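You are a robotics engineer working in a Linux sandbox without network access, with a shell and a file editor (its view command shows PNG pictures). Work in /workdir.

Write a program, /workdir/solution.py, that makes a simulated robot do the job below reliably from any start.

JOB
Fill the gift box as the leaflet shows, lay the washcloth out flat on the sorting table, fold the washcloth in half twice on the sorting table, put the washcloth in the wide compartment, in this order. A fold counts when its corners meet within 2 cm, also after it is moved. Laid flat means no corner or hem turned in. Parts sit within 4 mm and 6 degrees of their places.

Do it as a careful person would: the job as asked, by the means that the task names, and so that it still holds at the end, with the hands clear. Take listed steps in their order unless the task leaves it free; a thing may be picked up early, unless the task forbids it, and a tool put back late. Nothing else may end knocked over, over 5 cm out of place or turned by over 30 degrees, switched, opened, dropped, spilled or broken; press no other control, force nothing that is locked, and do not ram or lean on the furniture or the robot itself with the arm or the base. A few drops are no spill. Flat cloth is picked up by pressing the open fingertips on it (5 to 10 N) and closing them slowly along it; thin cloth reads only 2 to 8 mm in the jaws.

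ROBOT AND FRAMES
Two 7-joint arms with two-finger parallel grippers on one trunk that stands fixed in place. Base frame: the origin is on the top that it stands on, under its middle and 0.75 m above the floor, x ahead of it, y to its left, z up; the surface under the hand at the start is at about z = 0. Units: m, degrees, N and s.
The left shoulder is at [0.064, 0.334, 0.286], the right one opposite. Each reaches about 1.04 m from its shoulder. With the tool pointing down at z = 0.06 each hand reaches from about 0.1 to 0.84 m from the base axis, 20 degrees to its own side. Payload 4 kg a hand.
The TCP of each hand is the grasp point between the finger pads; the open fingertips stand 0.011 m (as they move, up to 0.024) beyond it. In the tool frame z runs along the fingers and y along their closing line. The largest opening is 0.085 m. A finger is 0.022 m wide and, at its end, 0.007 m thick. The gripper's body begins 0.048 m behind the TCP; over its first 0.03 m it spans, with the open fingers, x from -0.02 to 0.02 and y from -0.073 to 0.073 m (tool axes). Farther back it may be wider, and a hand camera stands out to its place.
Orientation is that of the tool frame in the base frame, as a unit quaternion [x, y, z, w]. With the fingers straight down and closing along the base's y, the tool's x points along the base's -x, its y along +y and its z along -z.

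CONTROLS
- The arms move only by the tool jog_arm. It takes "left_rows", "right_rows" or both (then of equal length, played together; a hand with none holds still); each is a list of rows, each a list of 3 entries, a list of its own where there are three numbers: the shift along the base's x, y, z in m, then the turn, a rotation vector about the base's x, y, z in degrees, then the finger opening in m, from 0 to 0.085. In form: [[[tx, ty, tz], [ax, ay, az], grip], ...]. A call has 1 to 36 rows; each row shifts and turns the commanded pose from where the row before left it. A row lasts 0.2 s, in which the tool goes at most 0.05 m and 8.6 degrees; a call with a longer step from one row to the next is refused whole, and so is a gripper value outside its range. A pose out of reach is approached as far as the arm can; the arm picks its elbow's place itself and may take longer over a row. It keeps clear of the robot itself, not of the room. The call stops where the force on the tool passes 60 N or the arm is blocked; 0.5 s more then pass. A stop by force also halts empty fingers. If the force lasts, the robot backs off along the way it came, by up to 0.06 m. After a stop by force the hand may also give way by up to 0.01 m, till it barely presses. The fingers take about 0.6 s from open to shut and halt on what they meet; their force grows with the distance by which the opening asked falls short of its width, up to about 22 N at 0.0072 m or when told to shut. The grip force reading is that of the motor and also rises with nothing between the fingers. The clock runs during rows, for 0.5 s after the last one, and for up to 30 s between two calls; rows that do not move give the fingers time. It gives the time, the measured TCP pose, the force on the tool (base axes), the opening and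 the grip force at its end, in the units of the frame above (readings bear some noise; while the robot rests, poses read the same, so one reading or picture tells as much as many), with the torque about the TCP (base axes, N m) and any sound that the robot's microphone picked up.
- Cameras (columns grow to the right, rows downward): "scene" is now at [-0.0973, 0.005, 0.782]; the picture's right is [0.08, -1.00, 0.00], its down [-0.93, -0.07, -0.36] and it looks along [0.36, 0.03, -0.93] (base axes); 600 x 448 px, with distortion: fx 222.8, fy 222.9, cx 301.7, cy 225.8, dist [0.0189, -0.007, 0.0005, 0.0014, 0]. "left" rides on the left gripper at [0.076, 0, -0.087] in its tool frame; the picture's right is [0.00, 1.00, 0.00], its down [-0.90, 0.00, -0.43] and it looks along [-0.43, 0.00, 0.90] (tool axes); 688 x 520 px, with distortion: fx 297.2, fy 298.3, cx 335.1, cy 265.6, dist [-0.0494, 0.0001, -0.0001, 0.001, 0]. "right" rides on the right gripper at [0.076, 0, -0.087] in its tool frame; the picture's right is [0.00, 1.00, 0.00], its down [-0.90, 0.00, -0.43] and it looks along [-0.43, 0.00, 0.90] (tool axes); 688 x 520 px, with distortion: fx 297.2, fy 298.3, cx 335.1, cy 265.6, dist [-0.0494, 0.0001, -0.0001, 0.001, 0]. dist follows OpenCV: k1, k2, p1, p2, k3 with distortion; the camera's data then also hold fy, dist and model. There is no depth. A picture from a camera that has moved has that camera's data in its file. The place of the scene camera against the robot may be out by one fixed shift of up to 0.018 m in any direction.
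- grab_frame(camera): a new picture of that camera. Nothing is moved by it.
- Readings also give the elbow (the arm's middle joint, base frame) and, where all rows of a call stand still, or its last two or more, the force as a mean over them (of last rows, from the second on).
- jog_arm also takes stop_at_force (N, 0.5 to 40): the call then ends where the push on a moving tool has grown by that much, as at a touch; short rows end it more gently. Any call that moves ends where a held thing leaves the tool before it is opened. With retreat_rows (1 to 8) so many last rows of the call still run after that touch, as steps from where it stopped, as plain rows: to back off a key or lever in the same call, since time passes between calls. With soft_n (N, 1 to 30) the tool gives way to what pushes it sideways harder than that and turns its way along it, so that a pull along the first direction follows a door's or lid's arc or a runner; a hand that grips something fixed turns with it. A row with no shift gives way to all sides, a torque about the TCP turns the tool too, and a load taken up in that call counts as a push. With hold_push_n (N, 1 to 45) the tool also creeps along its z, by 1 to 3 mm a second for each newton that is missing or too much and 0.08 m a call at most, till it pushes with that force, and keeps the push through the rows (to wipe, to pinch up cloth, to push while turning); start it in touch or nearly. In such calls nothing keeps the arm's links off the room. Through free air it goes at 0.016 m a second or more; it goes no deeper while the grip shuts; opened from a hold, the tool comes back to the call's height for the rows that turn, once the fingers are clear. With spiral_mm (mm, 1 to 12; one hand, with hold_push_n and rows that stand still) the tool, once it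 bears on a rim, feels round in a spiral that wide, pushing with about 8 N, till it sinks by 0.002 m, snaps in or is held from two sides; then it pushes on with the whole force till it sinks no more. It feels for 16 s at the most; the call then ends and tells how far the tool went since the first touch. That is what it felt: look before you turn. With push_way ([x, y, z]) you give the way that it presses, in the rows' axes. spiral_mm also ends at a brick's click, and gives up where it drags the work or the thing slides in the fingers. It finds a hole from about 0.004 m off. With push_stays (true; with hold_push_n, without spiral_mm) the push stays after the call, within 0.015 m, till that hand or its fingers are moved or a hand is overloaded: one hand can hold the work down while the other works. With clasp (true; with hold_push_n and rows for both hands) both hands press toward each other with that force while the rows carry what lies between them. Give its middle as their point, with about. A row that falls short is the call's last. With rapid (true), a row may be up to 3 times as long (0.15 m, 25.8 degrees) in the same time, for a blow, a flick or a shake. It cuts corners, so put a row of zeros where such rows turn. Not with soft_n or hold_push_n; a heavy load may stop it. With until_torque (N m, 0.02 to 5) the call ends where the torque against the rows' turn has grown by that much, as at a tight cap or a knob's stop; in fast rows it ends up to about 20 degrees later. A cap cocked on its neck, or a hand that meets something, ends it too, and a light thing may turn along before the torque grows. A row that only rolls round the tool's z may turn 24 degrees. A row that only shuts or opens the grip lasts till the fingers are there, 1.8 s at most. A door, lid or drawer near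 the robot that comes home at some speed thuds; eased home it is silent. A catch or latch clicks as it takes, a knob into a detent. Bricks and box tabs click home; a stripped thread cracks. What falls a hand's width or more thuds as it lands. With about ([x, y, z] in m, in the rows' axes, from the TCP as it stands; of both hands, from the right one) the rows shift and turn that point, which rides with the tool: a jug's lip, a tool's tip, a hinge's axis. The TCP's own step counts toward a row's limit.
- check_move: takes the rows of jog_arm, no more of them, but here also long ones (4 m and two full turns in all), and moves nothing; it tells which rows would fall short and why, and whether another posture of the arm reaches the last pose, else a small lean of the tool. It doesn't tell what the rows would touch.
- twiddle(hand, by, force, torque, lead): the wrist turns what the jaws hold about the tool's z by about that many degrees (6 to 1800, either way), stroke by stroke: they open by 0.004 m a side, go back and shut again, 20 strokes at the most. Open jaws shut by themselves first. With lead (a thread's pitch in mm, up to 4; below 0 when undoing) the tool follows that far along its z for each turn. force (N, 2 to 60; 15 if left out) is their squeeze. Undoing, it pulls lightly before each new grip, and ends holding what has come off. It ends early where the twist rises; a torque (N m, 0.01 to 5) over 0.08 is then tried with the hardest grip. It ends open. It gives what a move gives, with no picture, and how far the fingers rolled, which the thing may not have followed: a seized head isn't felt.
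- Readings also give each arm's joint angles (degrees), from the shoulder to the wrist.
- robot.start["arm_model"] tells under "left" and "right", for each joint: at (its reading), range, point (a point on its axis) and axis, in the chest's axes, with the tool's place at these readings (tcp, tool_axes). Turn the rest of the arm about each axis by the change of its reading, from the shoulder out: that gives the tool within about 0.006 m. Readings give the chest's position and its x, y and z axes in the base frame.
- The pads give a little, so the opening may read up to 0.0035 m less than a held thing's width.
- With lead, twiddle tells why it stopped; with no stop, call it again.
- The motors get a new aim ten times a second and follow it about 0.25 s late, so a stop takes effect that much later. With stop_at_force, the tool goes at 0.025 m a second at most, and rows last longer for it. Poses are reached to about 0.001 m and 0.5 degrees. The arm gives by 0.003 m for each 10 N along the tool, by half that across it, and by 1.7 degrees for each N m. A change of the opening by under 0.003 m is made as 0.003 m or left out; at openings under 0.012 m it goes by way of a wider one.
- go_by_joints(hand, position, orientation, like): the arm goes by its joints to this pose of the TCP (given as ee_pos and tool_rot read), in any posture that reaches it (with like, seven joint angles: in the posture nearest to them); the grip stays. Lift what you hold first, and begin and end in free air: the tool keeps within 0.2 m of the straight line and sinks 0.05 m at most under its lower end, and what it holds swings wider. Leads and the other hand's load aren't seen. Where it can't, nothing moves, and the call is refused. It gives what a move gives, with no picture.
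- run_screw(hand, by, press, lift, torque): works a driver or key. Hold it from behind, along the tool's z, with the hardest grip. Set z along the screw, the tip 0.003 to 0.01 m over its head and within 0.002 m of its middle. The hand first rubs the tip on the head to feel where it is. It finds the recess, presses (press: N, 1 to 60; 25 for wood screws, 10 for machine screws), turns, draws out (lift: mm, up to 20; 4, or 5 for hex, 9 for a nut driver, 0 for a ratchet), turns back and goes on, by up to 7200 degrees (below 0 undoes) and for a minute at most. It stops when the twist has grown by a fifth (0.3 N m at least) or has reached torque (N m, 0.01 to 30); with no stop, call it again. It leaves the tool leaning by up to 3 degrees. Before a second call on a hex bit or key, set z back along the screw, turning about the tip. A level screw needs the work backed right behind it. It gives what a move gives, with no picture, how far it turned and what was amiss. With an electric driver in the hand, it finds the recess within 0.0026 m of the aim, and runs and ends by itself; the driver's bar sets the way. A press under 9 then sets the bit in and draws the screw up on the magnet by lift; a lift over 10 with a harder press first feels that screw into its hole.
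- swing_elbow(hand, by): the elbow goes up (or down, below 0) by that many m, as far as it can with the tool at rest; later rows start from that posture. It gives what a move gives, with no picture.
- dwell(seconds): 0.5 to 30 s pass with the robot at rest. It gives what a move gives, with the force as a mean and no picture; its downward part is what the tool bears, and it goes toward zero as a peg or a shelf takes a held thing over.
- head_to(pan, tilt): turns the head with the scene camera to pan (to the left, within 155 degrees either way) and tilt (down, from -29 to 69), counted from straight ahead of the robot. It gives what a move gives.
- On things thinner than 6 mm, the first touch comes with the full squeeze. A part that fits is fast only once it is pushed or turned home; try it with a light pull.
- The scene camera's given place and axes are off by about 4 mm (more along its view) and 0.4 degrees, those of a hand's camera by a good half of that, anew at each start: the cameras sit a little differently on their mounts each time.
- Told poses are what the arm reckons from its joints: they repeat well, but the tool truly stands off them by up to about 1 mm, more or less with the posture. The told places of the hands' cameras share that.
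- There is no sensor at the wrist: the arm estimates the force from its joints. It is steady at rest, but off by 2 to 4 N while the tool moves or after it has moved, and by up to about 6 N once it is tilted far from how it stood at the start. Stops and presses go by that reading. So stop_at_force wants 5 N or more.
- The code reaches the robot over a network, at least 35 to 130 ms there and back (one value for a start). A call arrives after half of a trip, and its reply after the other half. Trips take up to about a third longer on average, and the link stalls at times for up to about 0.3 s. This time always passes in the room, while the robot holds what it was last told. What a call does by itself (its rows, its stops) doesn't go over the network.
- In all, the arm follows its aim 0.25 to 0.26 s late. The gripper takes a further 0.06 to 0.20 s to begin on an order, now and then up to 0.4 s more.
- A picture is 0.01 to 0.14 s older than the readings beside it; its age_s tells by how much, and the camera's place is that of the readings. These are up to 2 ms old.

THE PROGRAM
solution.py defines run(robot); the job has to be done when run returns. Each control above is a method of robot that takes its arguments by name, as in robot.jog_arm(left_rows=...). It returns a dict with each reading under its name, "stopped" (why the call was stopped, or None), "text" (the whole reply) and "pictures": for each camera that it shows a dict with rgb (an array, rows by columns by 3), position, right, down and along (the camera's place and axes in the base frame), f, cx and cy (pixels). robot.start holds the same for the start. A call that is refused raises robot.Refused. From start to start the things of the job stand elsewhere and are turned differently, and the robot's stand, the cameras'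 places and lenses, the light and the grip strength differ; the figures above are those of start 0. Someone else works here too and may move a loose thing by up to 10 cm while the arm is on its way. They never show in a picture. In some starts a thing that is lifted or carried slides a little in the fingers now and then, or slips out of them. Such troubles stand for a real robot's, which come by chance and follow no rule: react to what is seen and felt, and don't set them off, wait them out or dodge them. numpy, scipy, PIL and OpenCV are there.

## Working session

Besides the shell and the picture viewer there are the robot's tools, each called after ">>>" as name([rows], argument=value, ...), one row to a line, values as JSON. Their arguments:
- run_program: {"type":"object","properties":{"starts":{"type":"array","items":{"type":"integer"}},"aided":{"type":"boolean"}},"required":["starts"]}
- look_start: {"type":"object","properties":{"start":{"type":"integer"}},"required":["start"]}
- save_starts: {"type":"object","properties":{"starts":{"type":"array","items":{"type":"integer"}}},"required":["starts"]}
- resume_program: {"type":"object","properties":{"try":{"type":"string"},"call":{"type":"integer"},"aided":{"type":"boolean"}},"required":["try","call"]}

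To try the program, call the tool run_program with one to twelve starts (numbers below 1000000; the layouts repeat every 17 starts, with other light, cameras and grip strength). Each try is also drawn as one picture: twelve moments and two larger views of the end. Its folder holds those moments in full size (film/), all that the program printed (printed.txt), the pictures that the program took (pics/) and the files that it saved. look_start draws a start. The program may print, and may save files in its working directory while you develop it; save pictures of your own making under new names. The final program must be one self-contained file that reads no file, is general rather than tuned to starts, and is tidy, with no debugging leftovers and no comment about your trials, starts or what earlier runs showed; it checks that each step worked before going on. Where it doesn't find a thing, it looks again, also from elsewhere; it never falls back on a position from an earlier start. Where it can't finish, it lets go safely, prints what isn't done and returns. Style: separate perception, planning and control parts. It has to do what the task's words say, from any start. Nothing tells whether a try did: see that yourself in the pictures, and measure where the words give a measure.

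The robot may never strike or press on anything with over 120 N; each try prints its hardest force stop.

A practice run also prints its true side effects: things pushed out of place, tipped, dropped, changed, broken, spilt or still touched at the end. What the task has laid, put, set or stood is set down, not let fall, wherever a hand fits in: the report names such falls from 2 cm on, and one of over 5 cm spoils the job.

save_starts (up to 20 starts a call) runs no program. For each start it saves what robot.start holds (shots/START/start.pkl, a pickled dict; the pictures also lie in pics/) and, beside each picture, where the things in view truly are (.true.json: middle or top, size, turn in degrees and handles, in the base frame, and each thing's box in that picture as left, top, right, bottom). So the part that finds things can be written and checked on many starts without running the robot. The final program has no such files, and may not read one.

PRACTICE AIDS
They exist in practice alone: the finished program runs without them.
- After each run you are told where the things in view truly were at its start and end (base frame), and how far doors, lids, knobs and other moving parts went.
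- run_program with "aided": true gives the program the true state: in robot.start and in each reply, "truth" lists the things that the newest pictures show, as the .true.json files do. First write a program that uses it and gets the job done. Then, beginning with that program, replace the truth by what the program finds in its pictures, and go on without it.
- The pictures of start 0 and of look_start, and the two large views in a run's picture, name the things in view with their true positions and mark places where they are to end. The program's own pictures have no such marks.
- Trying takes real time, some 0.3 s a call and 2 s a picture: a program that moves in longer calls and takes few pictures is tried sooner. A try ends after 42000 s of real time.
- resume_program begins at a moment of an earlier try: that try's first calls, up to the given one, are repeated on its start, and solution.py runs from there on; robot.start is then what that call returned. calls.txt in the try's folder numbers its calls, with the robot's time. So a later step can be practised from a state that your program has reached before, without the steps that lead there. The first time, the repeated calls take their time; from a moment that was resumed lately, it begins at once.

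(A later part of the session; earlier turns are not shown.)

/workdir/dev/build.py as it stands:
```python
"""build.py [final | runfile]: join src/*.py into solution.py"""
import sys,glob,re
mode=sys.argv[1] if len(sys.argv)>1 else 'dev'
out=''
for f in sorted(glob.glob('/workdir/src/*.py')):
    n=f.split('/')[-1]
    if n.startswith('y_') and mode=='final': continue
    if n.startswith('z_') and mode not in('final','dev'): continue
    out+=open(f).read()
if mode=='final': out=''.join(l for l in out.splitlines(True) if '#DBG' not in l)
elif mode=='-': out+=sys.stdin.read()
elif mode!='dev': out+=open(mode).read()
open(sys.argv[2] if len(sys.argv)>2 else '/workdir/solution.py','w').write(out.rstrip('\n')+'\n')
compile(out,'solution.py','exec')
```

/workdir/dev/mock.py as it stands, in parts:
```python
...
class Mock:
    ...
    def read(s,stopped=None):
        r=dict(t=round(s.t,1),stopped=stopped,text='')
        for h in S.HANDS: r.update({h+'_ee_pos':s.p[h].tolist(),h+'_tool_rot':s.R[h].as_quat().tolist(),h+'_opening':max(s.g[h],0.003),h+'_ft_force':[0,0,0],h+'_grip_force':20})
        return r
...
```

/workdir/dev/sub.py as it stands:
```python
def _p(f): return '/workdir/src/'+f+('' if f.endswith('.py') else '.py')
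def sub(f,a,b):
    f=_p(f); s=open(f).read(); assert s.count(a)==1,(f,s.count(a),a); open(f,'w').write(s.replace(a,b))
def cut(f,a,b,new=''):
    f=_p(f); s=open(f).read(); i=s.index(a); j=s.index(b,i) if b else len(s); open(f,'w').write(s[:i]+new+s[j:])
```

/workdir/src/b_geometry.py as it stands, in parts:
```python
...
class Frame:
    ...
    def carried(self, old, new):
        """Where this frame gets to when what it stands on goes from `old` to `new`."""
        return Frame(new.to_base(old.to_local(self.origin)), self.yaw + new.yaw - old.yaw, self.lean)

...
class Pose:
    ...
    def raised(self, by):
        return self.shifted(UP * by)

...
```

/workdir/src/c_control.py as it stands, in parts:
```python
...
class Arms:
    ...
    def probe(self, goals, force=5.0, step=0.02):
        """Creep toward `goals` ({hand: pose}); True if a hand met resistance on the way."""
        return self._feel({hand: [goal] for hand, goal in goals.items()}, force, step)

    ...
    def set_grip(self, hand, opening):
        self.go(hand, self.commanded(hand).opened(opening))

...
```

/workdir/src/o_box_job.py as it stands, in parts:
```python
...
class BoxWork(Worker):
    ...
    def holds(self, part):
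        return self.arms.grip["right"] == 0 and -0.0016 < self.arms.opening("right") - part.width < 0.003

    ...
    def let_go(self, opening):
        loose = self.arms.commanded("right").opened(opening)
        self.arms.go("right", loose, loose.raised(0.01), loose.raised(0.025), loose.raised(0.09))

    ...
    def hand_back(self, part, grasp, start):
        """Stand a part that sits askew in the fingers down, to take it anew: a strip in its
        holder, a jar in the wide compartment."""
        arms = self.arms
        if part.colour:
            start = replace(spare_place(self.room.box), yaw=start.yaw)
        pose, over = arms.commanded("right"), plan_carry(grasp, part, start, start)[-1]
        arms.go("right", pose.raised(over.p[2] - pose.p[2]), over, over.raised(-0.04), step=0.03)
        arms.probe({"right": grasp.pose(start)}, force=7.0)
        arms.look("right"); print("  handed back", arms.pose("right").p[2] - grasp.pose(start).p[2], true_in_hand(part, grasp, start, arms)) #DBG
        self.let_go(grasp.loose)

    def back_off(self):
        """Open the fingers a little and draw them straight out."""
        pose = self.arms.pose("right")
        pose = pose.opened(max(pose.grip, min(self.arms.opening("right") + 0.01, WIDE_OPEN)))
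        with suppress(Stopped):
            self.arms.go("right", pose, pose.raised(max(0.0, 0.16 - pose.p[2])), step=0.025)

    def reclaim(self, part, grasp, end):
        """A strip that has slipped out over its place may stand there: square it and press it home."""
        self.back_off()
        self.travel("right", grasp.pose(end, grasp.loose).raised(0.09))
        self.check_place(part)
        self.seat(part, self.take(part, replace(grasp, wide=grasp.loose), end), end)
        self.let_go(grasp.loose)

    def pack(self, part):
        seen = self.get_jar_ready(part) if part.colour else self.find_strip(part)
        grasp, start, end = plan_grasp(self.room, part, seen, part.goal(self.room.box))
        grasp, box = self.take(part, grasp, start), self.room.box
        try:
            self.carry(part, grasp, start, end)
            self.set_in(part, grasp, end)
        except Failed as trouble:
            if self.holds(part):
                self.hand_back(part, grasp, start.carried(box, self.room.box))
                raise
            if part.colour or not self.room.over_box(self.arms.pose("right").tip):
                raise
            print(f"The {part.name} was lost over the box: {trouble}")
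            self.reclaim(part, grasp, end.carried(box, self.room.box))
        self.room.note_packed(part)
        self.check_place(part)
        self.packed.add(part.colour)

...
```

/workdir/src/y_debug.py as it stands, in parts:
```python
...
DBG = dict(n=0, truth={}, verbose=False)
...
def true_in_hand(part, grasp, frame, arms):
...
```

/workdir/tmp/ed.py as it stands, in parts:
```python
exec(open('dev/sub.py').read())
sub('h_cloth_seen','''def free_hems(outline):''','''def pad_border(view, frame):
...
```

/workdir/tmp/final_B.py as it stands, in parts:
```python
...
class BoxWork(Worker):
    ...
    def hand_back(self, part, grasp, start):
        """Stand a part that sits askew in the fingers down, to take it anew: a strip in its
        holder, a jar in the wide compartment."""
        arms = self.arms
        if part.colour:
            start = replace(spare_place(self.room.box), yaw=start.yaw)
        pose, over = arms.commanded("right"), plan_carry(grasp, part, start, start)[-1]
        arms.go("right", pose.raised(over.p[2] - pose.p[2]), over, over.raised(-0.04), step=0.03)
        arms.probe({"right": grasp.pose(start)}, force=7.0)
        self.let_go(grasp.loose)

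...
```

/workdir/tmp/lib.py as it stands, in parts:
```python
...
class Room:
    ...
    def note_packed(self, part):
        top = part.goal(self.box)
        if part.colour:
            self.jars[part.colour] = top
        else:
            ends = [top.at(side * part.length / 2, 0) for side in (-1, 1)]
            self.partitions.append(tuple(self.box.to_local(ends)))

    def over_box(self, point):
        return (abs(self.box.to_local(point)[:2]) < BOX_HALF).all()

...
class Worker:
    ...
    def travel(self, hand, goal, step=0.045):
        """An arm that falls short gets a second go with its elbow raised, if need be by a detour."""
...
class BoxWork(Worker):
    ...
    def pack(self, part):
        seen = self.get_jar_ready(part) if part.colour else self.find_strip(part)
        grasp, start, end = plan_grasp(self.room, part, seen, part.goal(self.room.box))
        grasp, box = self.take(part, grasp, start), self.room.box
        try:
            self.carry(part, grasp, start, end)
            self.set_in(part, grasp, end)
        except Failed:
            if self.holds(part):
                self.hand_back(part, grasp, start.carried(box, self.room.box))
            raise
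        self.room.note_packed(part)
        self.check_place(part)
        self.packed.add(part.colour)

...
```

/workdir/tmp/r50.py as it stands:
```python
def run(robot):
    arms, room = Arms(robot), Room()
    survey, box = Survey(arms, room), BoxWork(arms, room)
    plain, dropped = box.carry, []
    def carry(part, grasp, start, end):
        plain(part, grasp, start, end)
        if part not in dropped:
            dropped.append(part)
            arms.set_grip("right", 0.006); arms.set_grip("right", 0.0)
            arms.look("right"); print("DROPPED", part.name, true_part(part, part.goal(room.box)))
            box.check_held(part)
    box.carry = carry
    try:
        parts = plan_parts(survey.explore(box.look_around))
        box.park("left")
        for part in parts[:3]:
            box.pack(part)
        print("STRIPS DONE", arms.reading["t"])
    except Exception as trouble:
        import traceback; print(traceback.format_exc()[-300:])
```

>>> run_program(starts=[225,226,227,228], aided=true)

```text
start 225: the program ran to its end; ended at 131 s after 96 calls; force stops 0; side effects: none; picture: runs/150_start225/film.png
truly, at the start (base frame, m): long strip middle [0.495, -0.481, 0.028], turned -45.0 degrees; short strip middle [0.424, -0.552, 0.028], turned -45.0 degrees; short strip middle [0.46, -0.516, 0.028], turned -45.0 degrees; pink jar middle [0.383, -0.598, 0.04], turned -7.0 degrees; yellow jar middle [0.382, -0.704, 0.04], turned -57.0 degrees; green jar middle [0.33, -0.544, 0.04], turned -32.0 degrees; purple jar middle [0.255, -0.61, 0.04], turned -39.0 degrees; orange jar middle [0.436, -0.651, 0.04], turned 18.0 degrees; blue jar middle [0.329, -0.651, 0.04], turned -82.0 degrees; washcloth middle [0.009,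 -0.158, 0.021], its own corners [[0.045, -0.189, 0.003], [-0.006, -0.085, 0.007], [-0.056, -0.184, 0.033], [0.035, -0.26, 0.003]], 28% lying open; sorting table top [0.292, -0.189, 0.0], turned -45.0 degrees; wide compartment top [0.295, -0.381, 0.01], turned -45.0 degrees; gift leaflet middle [0.394, -0.053, 0.133], turned -59.0 degrees; teal t-shirt middle [0.536, -0.788, 0.037], its own corners (two of the hem, then the upper outer ends) [[0.591, -0.845, 0.002], [0.532, -0.801, 0.001], [0.567, -0.688, 0.001], [0.515, -0.885, 0.001]], the middle of its top edge [0.486, -0.72, 0.005], 19% lying open; gift board middle [0.336, -0.499, 0.01], turned -45.0 degrees; gift box middle [0.257, -0.419, 0.031], turned -45.0 degrees
truly, at the end (base frame, m): long strip middle [0.194, -0.482, 0.03], turned -45.0 degrees; short strip middle [0.172, -0.463, 0.054], turned 45.0 degrees; short strip middle [0.459, -0.516, 0.028], turned -45.0 degrees; pink jar middle [0.382, -0.598, 0.04], turned -8.0 degrees; yellow jar middle [0.382, -0.704, 0.04], turned -58.0 degrees; green jar middle [0.329, -0.545, 0.04], turned -33.0 degrees; purple jar middle [0.254, -0.61, 0.04], turned -39.0 degrees; orange jar middle [0.435, -0.651, 0.04], turned 17.0 degrees; blue jar middle [0.329, -0.651, 0.04], turned -83.0 degrees; washcloth middle [0.009, -0.158, 0.021], its own corners [[0.045, -0.189, 0.003], [-0.006, -0.085, 0.007], [-0.056, -0.184, 0.033], [0.035, -0.26, 0.003]], 28% lying open; sorting table top [0.292, -0.189, 0.0], turned -45.0 degrees; wide compartment top [0.294, -0.383, 0.01], turned -45.0 degrees; gift board middle [0.336, -0.499, 0.01], turned -45.0 degrees; gift box middle [0.256, -0.42, 0.031], turned -45.0 degrees; teal t-shirt middle [0.536, -0.788, 0.037], its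 own corners (two of the hem, then the upper outer ends) [[0.591, -0.845, 0.002], [0.532, -0.801, 0.001], [0.567, -0.688, 0.001], [0.515, -0.885, 0.001]], the middle of its top edge [0.486, -0.72, 0.005], 19% lying open; gift leaflet middle [0.394, -0.053, 0.133], turned -59.0 degrees

start 226: the program ran to its end; ended at 72 s after 39 calls; force stops 0; side effects: none; picture: runs/150_start226/film.png
truly, at the start (base frame, m): long strip middle [0.566, -0.481, 0.028], turned -45.0 degrees; short strip middle [0.495, -0.551, 0.028], turned -45.0 degrees; short strip middle [0.531, -0.516, 0.028], turned -45.0 degrees; pink jar middle [0.453, -0.597, 0.04], turned -7.0 degrees; yellow jar middle [0.438, -0.725, 0.04], turned 116.0 degrees; green jar middle [0.4, -0.544, 0.04], turned -32.0 degrees; purple jar middle [0.347, -0.598, 0.04], turned -107.0 degrees; orange jar middle [0.507, -0.65, 0.04], turned 18.0 degrees; blue jar middle [0.4, -0.651, 0.04], turned -82.0 degrees; washcloth middle [0.15, -0.116, 0.02], its own corners [[0.182, -0.159, 0.003], [0.171, -0.043, 0.003], [0.082, -0.111, 0.027], [0.125, -0.224, 0.003]], 32% lying open; sorting table top [0.362, -0.189, 0.0], turned -45.0 degrees; wide compartment top [0.365, -0.381, 0.01], turned -45.0 degrees; gift leaflet middle [0.398, -0.02, 0.133], turned -28.0 degrees; gift box middle [0.328, -0.419, 0.031], turned -45.0 degrees; gift board middle [0.407, -0.498, 0.01], turned -45.0 degrees
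truly, at the end (base frame, m): long strip middle [0.267, -0.483, 0.053], turned -45.0 degrees; short strip middle [0.495, -0.552, 0.028], turned -45.0 degrees; short strip middle [0.53, -0.516, 0.028], turned -45.0 degrees; pink jar middle [0.453, -0.597, 0.04], turned -7.0 degrees; yellow jar middle [0.438, -0.725, 0.04], turned 116.0 degrees; green jar middle [0.4, -0.544, 0.04], turned -32.0 degrees; purple jar middle [0.347, -0.598, 0.04], turned -107.0 degrees; orange jar middle [0.506, -0.65, 0.04], turned 18.0 degrees; blue jar middle [0.4, -0.651, 0.04], turned -82.0 degrees; washcloth middle [0.15, -0.116, 0.02], its own corners [[0.182, -0.159, 0.003], [0.171, -0.043, 0.003], [0.082, -0.111, 0.027], [0.125, -0.224, 0.003]], 32% lying open; sorting table top [0.362, -0.189, 0.0], turned -45.0 degrees; wide compartment top [0.365, -0.381, 0.01], turned -45.0 degrees; gift box middle [0.327, -0.419, 0.031], turned -45.0 degrees; gift board middle [0.407, -0.499, 0.01], turned -45.0 degrees; gift leaflet middle [0.398, -0.02, 0.133], turned -28.0 degrees

start 227: the program ran to its end; ended at 137 s after 89 calls; force stops 0; side effects: none; picture: runs/150_start227/film.png
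truly, at the start (base frame, m): long strip middle [0.566, -0.481, 0.028], turned -45.0 degrees; short strip middle [0.495, -0.551, 0.028], turned -45.0 degrees; short strip middle [0.531, -0.516, 0.028], turned -45.0 degrees; pink jar middle [0.453, -0.597, 0.04], turned -7.0 degrees; yellow jar middle [0.468, -0.716, 0.04], turned 130.0 degrees; green jar middle [0.4, -0.544, 0.04], turned -32.0 degrees; purple jar middle [0.347, -0.598, 0.04], turned -107.0 degrees; orange jar middle [0.507, -0.65, 0.04], turned 18.0 degrees; blue jar middle [0.4, -0.651, 0.04], turned -82.0 degrees; washcloth middle [0.132, -0.18, 0.022], its own corners [[0.159, -0.218, 0.003], [0.134, -0.101, 0.007], [0.063, -0.196, 0.032], [0.135, -0.285, 0.003]], 27% lying open; sorting table top [0.362, -0.189, 0.0], turned -45.0 degrees; wide compartment top [0.365, -0.381, 0.01], turned -45.0 degrees; gift leaflet middle [0.423, -0.079, 0.133], turned -38.0 degrees
truly, at the end (base frame, m): long strip middle [0.265, -0.481, 0.03], turned -45.0 degrees; short strip middle [0.245, -0.46, 0.03], turned -135.0 degrees; short strip middle [0.284, -0.503, 0.054], turned -135.0 degrees; pink jar middle [0.454, -0.597, 0.04], turned -7.0 degrees; yellow jar middle [0.468, -0.716, 0.04], turned 130.0 degrees; green jar middle [0.4, -0.544, 0.04], turned -32.0 degrees; purple jar middle [0.347, -0.598, 0.04], turned -107.0 degrees; orange jar middle [0.507, -0.65, 0.04], turned 18.0 degrees; blue jar middle [0.4, -0.651, 0.04], turned -82.0 degrees; washcloth middle [0.132, -0.18, 0.022], its own corners [[0.159, -0.218, 0.003], [0.134, -0.101, 0.007], [0.063, -0.196, 0.032], [0.135, -0.285, 0.003]], 27% lying open; sorting table top [0.362, -0.189, 0.0], turned -45.0 degrees; wide compartment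 top [0.365, -0.381, 0.01], turned -45.0 degrees; gift box middle [0.328, -0.419, 0.031], turned -45.0 degrees; gift board middle [0.407, -0.498, 0.01], turned -45.0 degrees; gift leaflet middle [0.423, -0.079, 0.133], turned -38.0 degrees; teal t-shirt middle [0.607, -0.788, 0.037], its own corners (two of the hem, then the upper outer ends) [[0.662, -0.845, 0.002], [0.603, -0.801, 0.001], [0.638, -0.688, 0.001], [0.586, -0.885, 0.001]], the middle of its top edge [0.557, -0.72, 0.005], 19% lying open

start 228: the program ran to its end; ended at 138 s after 89 calls; force stops 0; side effects: none; picture: runs/150_start228/film.png
truly, at the start (base frame, m): long strip middle [0.566, -0.481, 0.028], turned -45.0 degrees; short strip middle [0.495, -0.551, 0.028], turned -45.0 degrees; short strip middle [0.531, -0.516, 0.028], turned -45.0 degrees; pink jar middle [0.453, -0.597, 0.04], turned -7.0 degrees; yellow jar middle [0.448, -0.744, 0.04], turned 92.0 degrees; green jar middle [0.4, -0.544, 0.04], turned -32.0 degrees; purple jar middle [0.347, -0.598, 0.04], turned -107.0 degrees; orange jar middle [0.52, -0.681, 0.04], turned 13.0 degrees; blue jar middle [0.4, -0.651, 0.04], turned -82.0 degrees; washcloth middle [0.102, -0.163, 0.021], its own corners [[0.138, -0.197, 0.003], [0.088, -0.089, 0.007], [0.032, -0.189, 0.031], [0.129, -0.264, 0.003]], 28% lying open; sorting table top [0.362, -0.189, 0.0], turned -45.0 degrees; wide compartment top [0.365, -0.381, 0.01], turned -45.0 degrees; gift board middle [0.407, -0.498, 0.01], turned -45.0 degrees; gift leaflet middle [0.497, -0.071, 0.133], turned -33.0 degrees; gift box middle [0.328, -0.419, 0.031], turned -45.0 degrees; teal t-shirt middle [0.607, -0.788, 0.037], its own corners (two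 of the hem, then the upper outer ends) [[0.662, -0.845, 0.002], [0.603, -0.801, 0.001], [0.638, -0.688, 0.001], [0.586, -0.885, 0.001]], the middle of its top edge [0.557, -0.72, 0.005], 19% lying open
truly, at the end (base frame, m): long strip middle [0.264, -0.481, 0.03], turned -45.0 degrees; short strip middle [0.244, -0.461, 0.03], turned -135.0 degrees; short strip middle [0.283, -0.503, 0.054], turned -135.0 degrees; pink jar middle [0.453, -0.598, 0.04], turned -8.0 degrees; yellow jar middle [0.447, -0.745, 0.04], turned 92.0 degrees; green jar middle [0.4, -0.545, 0.04], turned -33.0 degrees; purple jar middle [0.346, -0.599, 0.04], turned -108.0 degrees; orange jar middle [0.519, -0.681, 0.04], turned 13.0 degrees; blue jar middle [0.399, -0.652, 0.04], turned -83.0 degrees; washcloth middle [0.102, -0.163, 0.021], its own corners [[0.138, -0.197, 0.003], [0.088, -0.089, 0.007], [0.032, -0.189, 0.031], [0.129, -0.264, 0.003]], 28% lying open; sorting table top [0.362, -0.189, 0.0], turned -45.0 degrees; wide compartment top [0.365, -0.382, 0.01], turned -45.0 degrees; gift box middle [0.327, -0.42, 0.031], turned -45.0 degrees; gift board middle [0.406, -0.499, 0.01], turned -45.0 degrees; gift leaflet middle [0.497, -0.071, 0.133], turned -33.0 degrees; teal t-shirt middle [0.607, -0.788, 0.037], its own corners (two of the hem, then the upper outer ends) [[0.662, -0.845, 0.002], [0.603, -0.801, 0.001], [0.638, -0.688, 0.001], [0.586, -0.885, 0.001]], the middle of its top edge [0.557, -0.72, 0.005], 19% lying open
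```

```bash
cd /workdir; for d in runs/150_*; do echo == $d; grep -E "DROPPED|placed|DONE|Failed|lost|seat|gripped" $d/log.txt | cut -c1-200; done
```

```text
== runs/150_start225
[10]   gripped 0.0027 [-0.7 -2.1  0.5]
[11] DROPPED long strip [0.9, 0.2, -0.0] y-0.1 t0/0.0@45
[11] The long strip was lost over the box: it is not in the fingers
[12]   placed [0.9, 0.1, -0.0] y-0.0 t0/0.0@45 True (np.int64(21), np.float32(0.100467324))
[12]   gripped 0.0031 [-1.4 -0.9  1.1]
[12]   seat -0.0000 0 [-0.3 -0.9  0.1] False
[13]   placed [1.0, 0.4, -0.0] y-0.0 t0/0.0@45 True (np.int64(21), np.float32(0.10442732))
[15]   gripped 0.0027 [-0.5 -1.6 -0.9]
[16] DROPPED short strip [0.3, -2.4, 24.0] y-0.0 t26/0.0@45
[16] The short strip was lost over the box: it is not in the fingers
[17]   placed [0.4, -2.7, 24.0] y-0.1 t26/0.0@45 True (np.int64(18), np.float32(0.047355704))
[17]   gripped 0.0027 [-1.1 -2.8  1.4]
[17]   seat 0.0001 0 [-2.5 -2.1  0.5] False
[18]   placed [-0.4, -1.9, 24.0] y-0.1 t26/0.0@45 False (np.int64(18), np.float32(0.037320416))
[19]   placed [-0.7, -2.0, 24.0] y-0.1 t26/0.0@45 True (np.int64(18), np.float32(0.054200854))
== runs/150_start226
[10]   gripped 0.0027 [0.5 2.9 1.2]
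[11] DROPPED long strip [3.2, 0.1, 23.0] y-0.3 t16/0.0@45
[11] The long strip was lost over the box: it is not in the fingers
[12]   placed [2.8, 0.0, 23.0] y-0.4 t16/0.0@45 False (np.int64(19), np.float32(-0.02825822))
[13]   placed [3.6, 0.5, 23.0] y-0.1 t16/0.0@45 False (np.int64(19), np.float32(-0.028516129))
    raise Failed("it does not stand in its place")
<run_path>.Failed: it does not stand in its place
== runs/150_start227
[10]   gripped 0.0026 [-1.1  0.1  3.6]
[11] DROPPED long strip [-0.8, -1.5, -0.0] y-0.2 t0/0.0@45
[11] The long strip was lost over the box: it is not in the fingers
[12]   placed [-0.7, -1.4, -0.0] y-0.2 t0/0.0@45 True (np.int64(18), np.float32(0.112145305))
[12]   gripped 0.0026 [-0.4 -1.5  0.7]
[12]   seat -0.0000 0 [-0.5 -1.3  0.6] False
[13]   placed [-0.6, -1.5, -0.0] y-0.2 t0/0.0@45 True (np.int64(19), np.float32(0.117322))
[15]   gripped 0.0026 [ 0.9 -1.2  0.9]
[16] DROPPED short strip [-0.6, -0.7, -0.0] y-1.2 t0/0.0@45
[16] The short strip was lost over the box: it is not in the fingers
[17]   placed [-0.8, -0.8, -0.0] y-1.1 t0/0.0@45 True (np.int64(25), np.float32(0.12366782))
[17]   gripped 0.0026 [ 0.7 -0.6 -0.1]
[17]   seat -0.0000 0 [ 0.6 -0.5 -0.1] False
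[18]   placed [-0.7, -0.7, -0.0] y-0.1 t0/0.0@45 True (np.int64(25), np.float32(0.13509974))
[20]   gripped 0.0026 [-0.8 -1.   0.2]
[21] DROPPED short strip [-0.7, -3.6, 24.0] y-0.1 t26/0.0@45
[21] The short strip was lost over the box: it is not in the fingers
[22]   placed [-0.8, -3.6, 24.0] y-0.1 t26/0.0@45 False (np.int64(17), np.float32(-0.00995411))
[23]   placed [-1.0, -3.3, 24.0] y-0.2 t26/0.0@45 False (np.int64(16), np.float32(-0.03373948))
    raise Failed("it does not stand in its place")
<run_path>.Failed: it does not stand in its place
== runs/150_start228
[10]   gripped 0.0032 [ 1.6  1.4 -0.3]
[11] DROPPED long strip [-0.4, 0.1, -0.0] y-0.1 t0/0.0@45
[11] The long strip was lost over the box: it is not in the fingers
[12]   placed [-0.4, 0.4, -0.0] y-0.2 t0/0.0@45 True (np.int64(18), np.float32(0.11368035))
[12]   gripped 0.0029 [0.2 0.  0.3]
[12]   seat -0.0000 0 [ 1.1  0.1 -0.2] False
[13]   placed [-0.3, 0.9, -0.0] y-0.2 t0/0.0@45 True (np.int64(18), np.float32(0.11653882))
[15]   gripped 0.0029 [-0.9  0.   0.8]
[16] DROPPED short strip [-1.0, 1.0, -0.0] y-0.2 t3/0.0@45
[16] The short strip was lost over the box: it is not in the fingers
[17]   placed [-0.9, 0.7, -0.0] y-0.1 t3/0.0@45 True (np.int64(25), np.float32(0.13655074))
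[17]   gripped 0.0029 [ 0.3 -1.1  1.9]
[17]   seat -0.0000 0 [ 0.1 -0.6  0.4] False
[18]   placed [1.1, 0.6, -0.0] y-0.2 t0/0.0@45 True (np.int64(25), np.float32(0.12970434))
[20]   gripped 0.0029 [ 1.2  0.2 -0.2]
[21] DROPPED short strip [-0.4, -2.4, 24.0] y-0.2 t26/0.0@45
[21] The short strip was lost over the box: it is not in the fingers
[22]   placed [0.0, -2.2, 24.0] y-0.1 t26/0.0@45 False (np.int64(16), np.float32(-0.016037926))
[23]   placed [-0.9, -2.0, 24.0] y-0.0 t26/0.0@45 False (np.int64(16), np.float32(-0.038241014))
    raise Failed("it does not stand in its place")
<run_path>.Failed: it does not stand in its place
```

```bash
cd /workdir && python3 - <<'EOF'
exec(open('dev/sub.py').read())
cut('o_box_job','    def reclaim(self','    def pack(self','''    def feel_for(self, grasp, end):
        """A strip that slips out over its place comes to stand there or to hang on the rim."""
        pose = grasp.pose(end, grasp.loose)
        self.back_off()
        self.travel("right", pose.raised(0.08))
        if not self.arms.probe({"right": pose}, force=7.0):
            self.arms.set_grip("right", 0.0)

''')
cut('o_box_job','''        except Failed as trouble:
            if self.holds(part):
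                self.hand_back''','        self.room.note_packed(part)\n        self.check_place','''        except Failed:
            if part.length and not self.holds(part) and self.room.over_box(self.arms.pose("right").tip):
                self.feel_for(grasp, end.carried(box, self.room.box))
            if self.holds(part):
                self.hand_back(part, grasp, start.carried(box, self.room.box))
            raise
''')
sub('o_box_job','''true_in_hand(part, grasp, start, arms)) #DBG
        self.let_go(grasp.loose)''','''true_in_hand(part, grasp, start, arms)) #DBG
        if part.length:
            arms.set_grip("right", part.width + 0.002)
        self.let_go(grasp.loose)''')
EOF
sed -i 's/box.pack(part)/box.insist(part)/' tmp/r50.py
cat tmp/r50.py | python3 dev/build.py -
```

```text
(no output)
```

>>> run_program(starts=[225,226,227,228], aided=true)

```text
start 225: the program ran to its end; ended at 262 s after 149 calls; force stops 0; side effects: none; picture: runs/151_start225/film.png
truly, at the start (base frame, m): long strip middle [0.495, -0.481, 0.028], turned -45.0 degrees; short strip middle [0.424, -0.552, 0.028], turned -45.0 degrees; short strip middle [0.46, -0.516, 0.028], turned -45.0 degrees; pink jar middle [0.383, -0.598, 0.04], turned -7.0 degrees; yellow jar middle [0.382, -0.704, 0.04], turned -57.0 degrees; green jar middle [0.33, -0.544, 0.04], turned -32.0 degrees; purple jar middle [0.255, -0.61, 0.04], turned -39.0 degrees; orange jar middle [0.436, -0.651, 0.04], turned 18.0 degrees; blue jar middle [0.329, -0.651, 0.04], turned -82.0 degrees; washcloth middle [0.009, -0.158, 0.021], its own corners [[0.045, -0.189, 0.003], [-0.006, -0.085, 0.007], [-0.056, -0.184, 0.033], [0.035, -0.26, 0.003]], 28% lying open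; sorting table top [0.292, -0.189, 0.0], turned -45.0 degrees; wide compartment top [0.295, -0.381, 0.01], turned -45.0 degrees; gift leaflet middle [0.394, -0.053, 0.133], turned -59.0 degrees; teal t-shirt middle [0.536, -0.788, 0.037], its own corners (two of the hem, then the upper outer ends) [[0.591, -0.845, 0.002], [0.532, -0.801, 0.001], [0.567, -0.688, 0.001], [0.515, -0.885, 0.001]], the middle of its top edge [0.486, -0.72, 0.005], 19% lying open; gift board middle [0.336, -0.499, 0.01], turned -45.0 degrees; gift box middle [0.257, -0.419, 0.031], turned -45.0 degrees
truly, at the end (base frame, m): long strip middle [0.195, -0.483, 0.03], turned -45.0 degrees; short strip middle [0.174, -0.463, 0.03], turned -135.0 degrees; short strip middle [0.215, -0.504, 0.03], turned -135.0 degrees; pink jar middle [0.382, -0.598, 0.04], turned -8.0 degrees; yellow jar middle [0.381, -0.705, 0.04], turned -58.0 degrees; green jar middle [0.329, -0.545, 0.04], turned -33.0 degrees; purple jar middle [0.254, -0.61, 0.04], turned -39.0 degrees; orange jar middle [0.435, -0.651, 0.04], turned 17.0 degrees; blue jar middle [0.328, -0.652, 0.04], turned -83.0 degrees; washcloth middle [0.009, -0.158, 0.021], its own corners [[0.045, -0.189, 0.003], [-0.006, -0.085, 0.007], [-0.056, -0.184, 0.033], [0.035, -0.26, 0.003]], 28% lying open; sorting table top [0.292, -0.189, 0.0], turned -45.0 degrees; wide compartment top [0.294, -0.383, 0.01], turned -45.0 degrees; gift box middle [0.256, -0.421, 0.031], turned -45.0 degrees; gift board middle [0.335, -0.499, 0.01], turned -45.0 degrees; gift leaflet middle [0.394, -0.053, 0.133], turned -59.0 degrees
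truly, parts that move: right drawer of the table slides from 0 (shut) to 310 (open) mm: 0 at the start, 0 to 0 on the way, 0 at the end

start 226: the program ran to its end; ended at 254 s after 149 calls; force stops 0; side effects: none; picture: runs/151_start226/film.png
truly, at the start (base frame, m): long strip middle [0.566, -0.481, 0.028], turned -45.0 degrees; short strip middle [0.495, -0.551, 0.028], turned -45.0 degrees; short strip middle [0.531, -0.516, 0.028], turned -45.0 degrees; pink jar middle [0.453, -0.597, 0.04], turned -7.0 degrees; yellow jar middle [0.438, -0.725, 0.04], turned 116.0 degrees; green jar middle [0.4, -0.544, 0.04], turned -32.0 degrees; purple jar middle [0.347, -0.598, 0.04], turned -107.0 degrees; orange jar middle [0.507, -0.65, 0.04], turned 18.0 degrees; blue jar middle [0.4, -0.651, 0.04], turned -82.0 degrees; washcloth middle [0.15, -0.116, 0.02], its own corners [[0.182, -0.159, 0.003], [0.171, -0.043, 0.003], [0.082, -0.111, 0.027], [0.125, -0.224, 0.003]], 32% lying open; sorting table top [0.362, -0.189, 0.0], turned -45.0 degrees; wide compartment top [0.365, -0.381, 0.01], turned -45.0 degrees; gift leaflet middle [0.398, -0.02, 0.133], turned -28.0 degrees; gift box middle [0.328, -0.419, 0.031], turned -45.0 degrees; gift board middle [0.407, -0.498, 0.01], turned -45.0 degrees
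truly, at the end (base frame, m): long strip middle [0.264, -0.482, 0.03], turned -45.0 degrees; short strip middle [0.243, -0.462, 0.03], turned -135.0 degrees; short strip middle [0.284, -0.502, 0.03], turned -135.0 degrees; pink jar middle [0.453, -0.598, 0.04], turned -8.0 degrees; yellow jar middle [0.437, -0.725, 0.04], turned 116.0 degrees; green jar middle [0.4, -0.545, 0.04], turned -33.0 degrees; purple jar middle [0.346, -0.599, 0.04], turned -108.0 degrees; orange jar middle [0.506, -0.651, 0.04], turned 17.0 degrees; blue jar middle [0.399, -0.652, 0.04], turned -83.0 degrees; washcloth middle [0.15, -0.116, 0.02], its own corners [[0.182, -0.159, 0.003], [0.171, -0.043, 0.003], [0.082, -0.111, 0.027], [0.125, -0.224, 0.003]], 32% lying open; sorting table top [0.362, -0.189, 0.0], turned -45.0 degrees; wide compartment top [0.364, -0.383, 0.01], turned -45.0 degrees; gift box middle [0.326, -0.421, 0.031], turned -45.0 degrees; gift board middle [0.406, -0.5, 0.01], turned -45.0 degrees; gift leaflet middle [0.398, -0.02, 0.133], turned -28.0 degrees

start 227: the program ran to its end; ended at 256 s after 151 calls; force stops 0; side effects: none; picture: runs/151_start227/film.png
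truly, at the start (base frame, m): long strip middle [0.566, -0.481, 0.028], turned -45.0 degrees; short strip middle [0.495, -0.551, 0.028], turned -45.0 degrees; short strip middle [0.531, -0.516, 0.028], turned -45.0 degrees; pink jar middle [0.453, -0.597, 0.04], turned -7.0 degrees; yellow jar middle [0.468, -0.716, 0.04], turned 130.0 degrees; green jar middle [0.4, -0.544, 0.04], turned -32.0 degrees; purple jar middle [0.347, -0.598, 0.04], turned -107.0 degrees; orange jar middle [0.507, -0.65, 0.04], turned 18.0 degrees; blue jar middle [0.4, -0.651, 0.04], turned -82.0 degrees; washcloth middle [0.132, -0.18, 0.022], its own corners [[0.159, -0.218, 0.003], [0.134, -0.101, 0.007], [0.063, -0.196, 0.032], [0.135, -0.285, 0.003]], 27% lying open; sorting table top [0.362, -0.189, 0.0], turned -45.0 degrees; wide compartment top [0.365, -0.381, 0.01], turned -45.0 degrees; gift leaflet middle [0.423, -0.079, 0.133], turned -38.0 degrees
truly, at the end (base frame, m): long strip middle [0.266, -0.479, 0.03], turned -45.0 degrees; short strip middle [0.246, -0.459, 0.03], turned 46.0 degrees; short strip middle [0.287, -0.499, 0.03], turned -135.0 degrees; pink jar middle [0.454, -0.597, 0.04], turned -8.0 degrees; yellow jar middle [0.468, -0.716, 0.04], turned 130.0 degrees; green jar middle [0.401, -0.544, 0.04], turned -33.0 degrees; purple jar middle [0.347, -0.598, 0.04], turned -108.0 degrees; orange jar middle [0.507, -0.65, 0.04], turned 17.0 degrees; blue jar middle [0.4, -0.651, 0.04], turned -83.0 degrees; washcloth middle [0.132, -0.18, 0.022], its own corners [[0.159, -0.218, 0.003], [0.134, -0.101, 0.007], [0.063, -0.196, 0.032], [0.135, -0.285, 0.003]], 27% lying open; sorting table top [0.362, -0.189, 0.0], turned -45.0 degrees; wide compartment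 top [0.366, -0.38, 0.01], turned -45.0 degrees; gift box middle [0.328, -0.417, 0.031], turned -45.0 degrees; gift board middle [0.407, -0.498, 0.01], turned -45.0 degrees; gift leaflet middle [0.423, -0.079, 0.133], turned -38.0 degrees

start 228: the program ran to its end; ended at 285 s after 163 calls; force stops 0; side effects: none; picture: runs/151_start228/film.png
truly, at the start (base frame, m): long strip middle [0.566, -0.481, 0.028], turned -45.0 degrees; short strip middle [0.495, -0.551, 0.028], turned -45.0 degrees; short strip middle [0.531, -0.516, 0.028], turned -45.0 degrees; pink jar middle [0.453, -0.597, 0.04], turned -7.0 degrees; yellow jar middle [0.448, -0.744, 0.04], turned 92.0 degrees; green jar middle [0.4, -0.544, 0.04], turned -32.0 degrees; purple jar middle [0.347, -0.598, 0.04], turned -107.0 degrees; orange jar middle [0.52, -0.681, 0.04], turned 13.0 degrees; blue jar middle [0.4, -0.651, 0.04], turned -82.0 degrees; washcloth middle [0.102, -0.163, 0.021], its own corners [[0.138, -0.197, 0.003], [0.088, -0.089, 0.007], [0.032, -0.189, 0.031], [0.129, -0.264, 0.003]], 28% lying open; sorting table top [0.362, -0.189, 0.0], turned -45.0 degrees; wide compartment top [0.365, -0.381, 0.01], turned -45.0 degrees; gift board middle [0.407, -0.498, 0.01], turned -45.0 degrees; gift leaflet middle [0.497, -0.071, 0.133], turned -33.0 degrees; gift box middle [0.328, -0.419, 0.031], turned -45.0 degrees; teal t-shirt middle [0.607, -0.788, 0.037], its own corners (two of the hem, then the upper outer ends) [[0.662, -0.845, 0.002], [0.603, -0.801, 0.001], [0.638, -0.688, 0.001], [0.586, -0.885, 0.001]], the middle of its top edge [0.557, -0.72, 0.005], 19% lying open
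truly, at the end (base frame, m): long strip middle [0.264, -0.484, 0.03], turned -45.0 degrees; short strip middle [0.244, -0.463, 0.03], turned -135.0 degrees; short strip middle [0.284, -0.504, 0.03], turned -136.0 degrees; pink jar middle [0.453, -0.599, 0.04], turned -8.0 degrees; yellow jar middle [0.447, -0.746, 0.04], turned 91.0 degrees; green jar middle [0.4, -0.545, 0.04], turned -33.0 degrees; purple jar middle [0.346, -0.599, 0.04], turned -108.0 degrees; orange jar middle [0.519, -0.682, 0.04], turned 13.0 degrees; blue jar middle [0.399, -0.652, 0.04], turned -83.0 degrees; washcloth middle [0.102, -0.163, 0.021], its own corners [[0.138, -0.197, 0.003], [0.088, -0.089, 0.007], [0.032, -0.189, 0.031], [0.129, -0.264, 0.003]], 28% lying open; sorting table top [0.362, -0.189, 0.0], turned -45.0 degrees; wide compartment top [0.365, -0.385, 0.01], turned -45.0 degrees; gift box middle [0.327, -0.423, 0.031], turned -45.0 degrees; gift board middle [0.406, -0.5, 0.01], turned -45.0 degrees; gift leaflet middle [0.497, -0.071, 0.133], turned -33.0 degrees
```

```bash
cd /workdir; for d in runs/151_*; do echo == $d; grep -E "DROPPED|placed|DONE|Failed|another|handed|truth" $d/log.txt | cut -c1-130; done
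```

```text
== runs/151_start225
[11] DROPPED long strip [1.0, 0.2, -0.0] y-0.0 t0/0.0@45
[12]   handed back -0.00020015864215012363 [1.3, -0.3, 1.2] y0.0 t0/0.1@173 op 0.0027
[12] The long strip needs another try: it is not in the fingers
[13]    truth [([0.692, 0.01, 0.028], 0.0, 0)]
[17]   placed [-0.1, -0.2, -0.0] y-0.1 t0/0.0@45 True (np.int64(21), np.float32(0.10409719))
[20] DROPPED short strip [-0.1, -2.2, 24.0] y-0.1 t26/0.0@45
[21]   handed back -0.0005000909021242589 [-2.1, -0.0, 24.6] y-0.1 t26/0.2@10 op 0.0027
[21] The short strip needs another try: it is not in the fingers
[22]    truth [([0.672, -0.091, 0.028], 0.0, 0), ([0.69, -0.041, 0.028], 0.0, 0)]
[26]   placed [-0.2, 0.2, -0.0] y-0.0 t0/0.0@45 True (np.int64(25), np.float32(0.074239075))
[29] DROPPED short strip [-0.2, -2.7, 24.0] y-0.0 t26/0.0@45
[30]   handed back -0.0006000092197773407 [-2.3, 0.0, 25.5] y-0.2 t26/0.2@192 op 0.0027
[30] The short strip needs another try: it is not in the fingers
[31]    truth [([0.449, -0.204, 0.03], -90.0, 0), ([0.673, -0.041, 0.028], 0.0, 0)]
[35]   placed [0.7, 0.3, -0.0] y-0.1 t0/0.0@45 True (np.int64(25), np.float32(0.10599871))
[35] STRIPS DONE 261.7
== runs/151_start226
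[11] DROPPED long strip [0.2, 0.0, -0.0] y-0.2 t0/0.0@45
[12]   handed back -0.0008002056769343749 [0.7, 0.5, 0.8] y-0.5 t0/0.2@50 op 0.0027
[12] The long strip needs another try: it is not in the fingers
[13]    truth [([0.739, 0.06, 0.028], 0.0, 0)]
[17]   placed [2.2, 0.1, -0.0] y-0.4 t0/0.0@45 True (np.int64(19), np.float32(0.11611888))
[20] DROPPED short strip [2.3, 1.0, -0.0] y-0.4 t0/0.0@45
[21]   handed back 9.999313221780576e-05 [-0.6, 0.1, -0.1] y-0.0 t0/0.2@-61 op 0.0027
[21] The short strip needs another try: it is not in the fingers
[22]    truth [([0.738, -0.041, 0.028], 0.0, 0), ([0.74, 0.008, 0.028], 0.0, 0)]
[26]   placed [-0.4, -0.0, -0.0] y-0.3 t0/0.0@45 True (np.int64(25), np.float32(0.1209531))
[29] DROPPED short strip [0.3, -3.9, 24.0] y2.7 t26/0.0@45
[30]   handed back 0.0001999858611909447 [3.5, 0.0, 24.8] y0.3 t26/0.1@170 op 0.0027
[30] The short strip needs another try: it is not in the fingers
[31]    truth [([0.499, -0.155, 0.03], -90.0, 0), ([0.751, 0.008, 0.028], 0.0, 0)]
[35]   placed [0.1, -0.3, -0.0] y-0.0 t0/0.0@45 True (np.int64(18), np.float32(0.096865885))
[35] STRIPS DONE 253.9
== runs/151_start227
[11] DROPPED long strip [0.8, -1.3, -0.0] y-0.2 t0/0.0@45
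[12]   handed back 0.00039963086700608996 [1.2, -0.6, -0.4] y-0.1 t0/0.1@-8 op 0.0026
[12] The long strip needs another try: it is not in the fingers
[13]    truth [([0.741, 0.061, 0.028], 0.0, 0)]
[17]   placed [-0.1, -1.0, -0.0] y-0.4 t0/0.0@45 True (np.int64(18), np.float32(0.119567804))
[20] DROPPED short strip [-0.1, 1.3, 24.0] y-0.4 t27/0.0@45
[21]   handed back -0.0009000024151415431 [-2.1, -0.6, 23.7] y-0.1 t27/0.5@205 op 0.0026
[21] The short strip needs another try: it is not in the fingers
[22]    truth [([0.721, -0.04, 0.028], 0.0, 2), ([0.74, 0.011, 0.028], 0.0, 0)]
[26]   placed [0.9, -2.1, -0.0] y0.8 t0/0.0@45 True (np.int64(25), np.float32(0.100510806))
[29] DROPPED short strip [0.8, -0.9, -0.0] y0.8 t0/0.0@45
[30]   handed back -0.0003000069859110388 [1.6, -0.3, 0.3] y0.1 t0/0.1@40 op 0.0026
[30] The short strip needs another try: it is not in the fingers
[31]    truth [([0.499, -0.151, 0.03], 91.0, 2), ([0.742, 0.011, 0.028], 0.0, 0)]
[35]   placed [-0.5, -0.3, -0.0] y-0.1 t0/0.0@45 True (np.int64(17), np.float32(0.10445604))
[35] STRIPS DONE 256.4
== runs/151_start228
[11] DROPPED long strip [0.8, -1.2, -0.0] y0.3 t0/0.0@45
[12]   handed back 0.011399998873280776 [0.2, -0.2, -0.4] y0.4 t0/0.2@-95 op 0.0029
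[12] The long strip needs another try: it is not in the fingers
[13]    truth [([0.738, 0.059, 0.028], 0.0, 0)]
[17]   placed [1.3, -0.7, -0.0] y0.5 t0/0.0@45 True (np.int64(18), np.float32(0.11591779))
[20] DROPPED short strip [2.0, -1.0, -0.0] y0.5 t2/0.0@45
[21]   handed back 0.00029999978418450424 [1.0, -0.0, -0.2] y0.3 t0/0.3@50 op 0.0029
[21] The short strip needs another try: it is not in the fingers
[22]    truth [([0.739, -0.042, 0.028], 0.0, 0), ([0.74, 0.009, 0.028], 0.0, 0)]
[26]   placed [-1.4, 0.4, -0.0] y0.5 t0/0.0@45 True (np.int64(25), np.float32(0.11980912))
[29] DROPPED short strip [-0.7, -2.7, 24.0] y-1.5 t26/0.0@45
[30]   handed back 9.995940083201704e-05 [2.7, 0.1, 23.9] y0.4 t26/0.1@129 op 0.0029
[30] The short strip needs another try: it is not in the fingers
[31]    truth [([0.501, -0.155, 0.03], -90.0, 1), ([0.756, 0.008, 0.028], 0.0, 0)]
[34] The short strip needs another try: stopped in row 4 (right hand): the held thing left the tool; the commanded pose is now the
[35]    truth [([0.501, -0.155, 0.03], -90.0, 1), ([0.757, 0.008, 0.028], 0.0, 0)]
[39]   placed [-1.4, 0.0, -0.0] y-0.2 t0/0.0@45 True (np.int64(16), np.float32(0.097430736))
[39] STRIPS DONE 285.2
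```

```bash
cd /workdir && python3 - <<'EOF'
exec(open('dev/sub.py').read())
sub('o_box_job','''        """Stand a part that sits askew in the fingers down, to take it anew: a strip in its
        holder, a jar in the wide compartment."""''','''        """Stand a part that sits askew in the fingers down, to take it anew: a jar in the wide
        compartment, a strip in its holder, where it settles between the barely open fingers."""''')
EOF
python3 dev/build.py final && cp solution.py tmp/final_C.py && python3 tmp/unused.py; diff tmp/final_B.py tmp/final_C.py
```

```text
unused def run 2668
2156,2157c2156,2157
<         """Stand a part that sits askew in the fingers down, to take it anew: a strip in its
<         holder, a jar in the wide compartment."""
---
>         """Stand a part that sits askew in the fingers down, to take it anew: a jar in the wide
>         compartment, a strip in its holder, where it settles between the barely open fingers."""
2163a2164,2165
>         if part.length:
>             arms.set_grip("right", part.width + 0.002)
2172a2175,2182
>     def feel_for(self, grasp, end):
>         """A strip that slips out over its place comes to stand there or to hang on the rim."""
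>         pose = grasp.pose(end, grasp.loose)
>         self.back_off()
>         self.travel("right", pose.raised(0.08))
>         if not self.arms.probe({"right": pose}, force=7.0):
>             self.arms.set_grip("right", 0.0)
> 
2180a2191,2192
>             if part.length and not self.holds(part) and self.room.over_box(self.arms.pose("right").tip):
>                 self.feel_for(grasp, end.carried(box, self.room.box))
```

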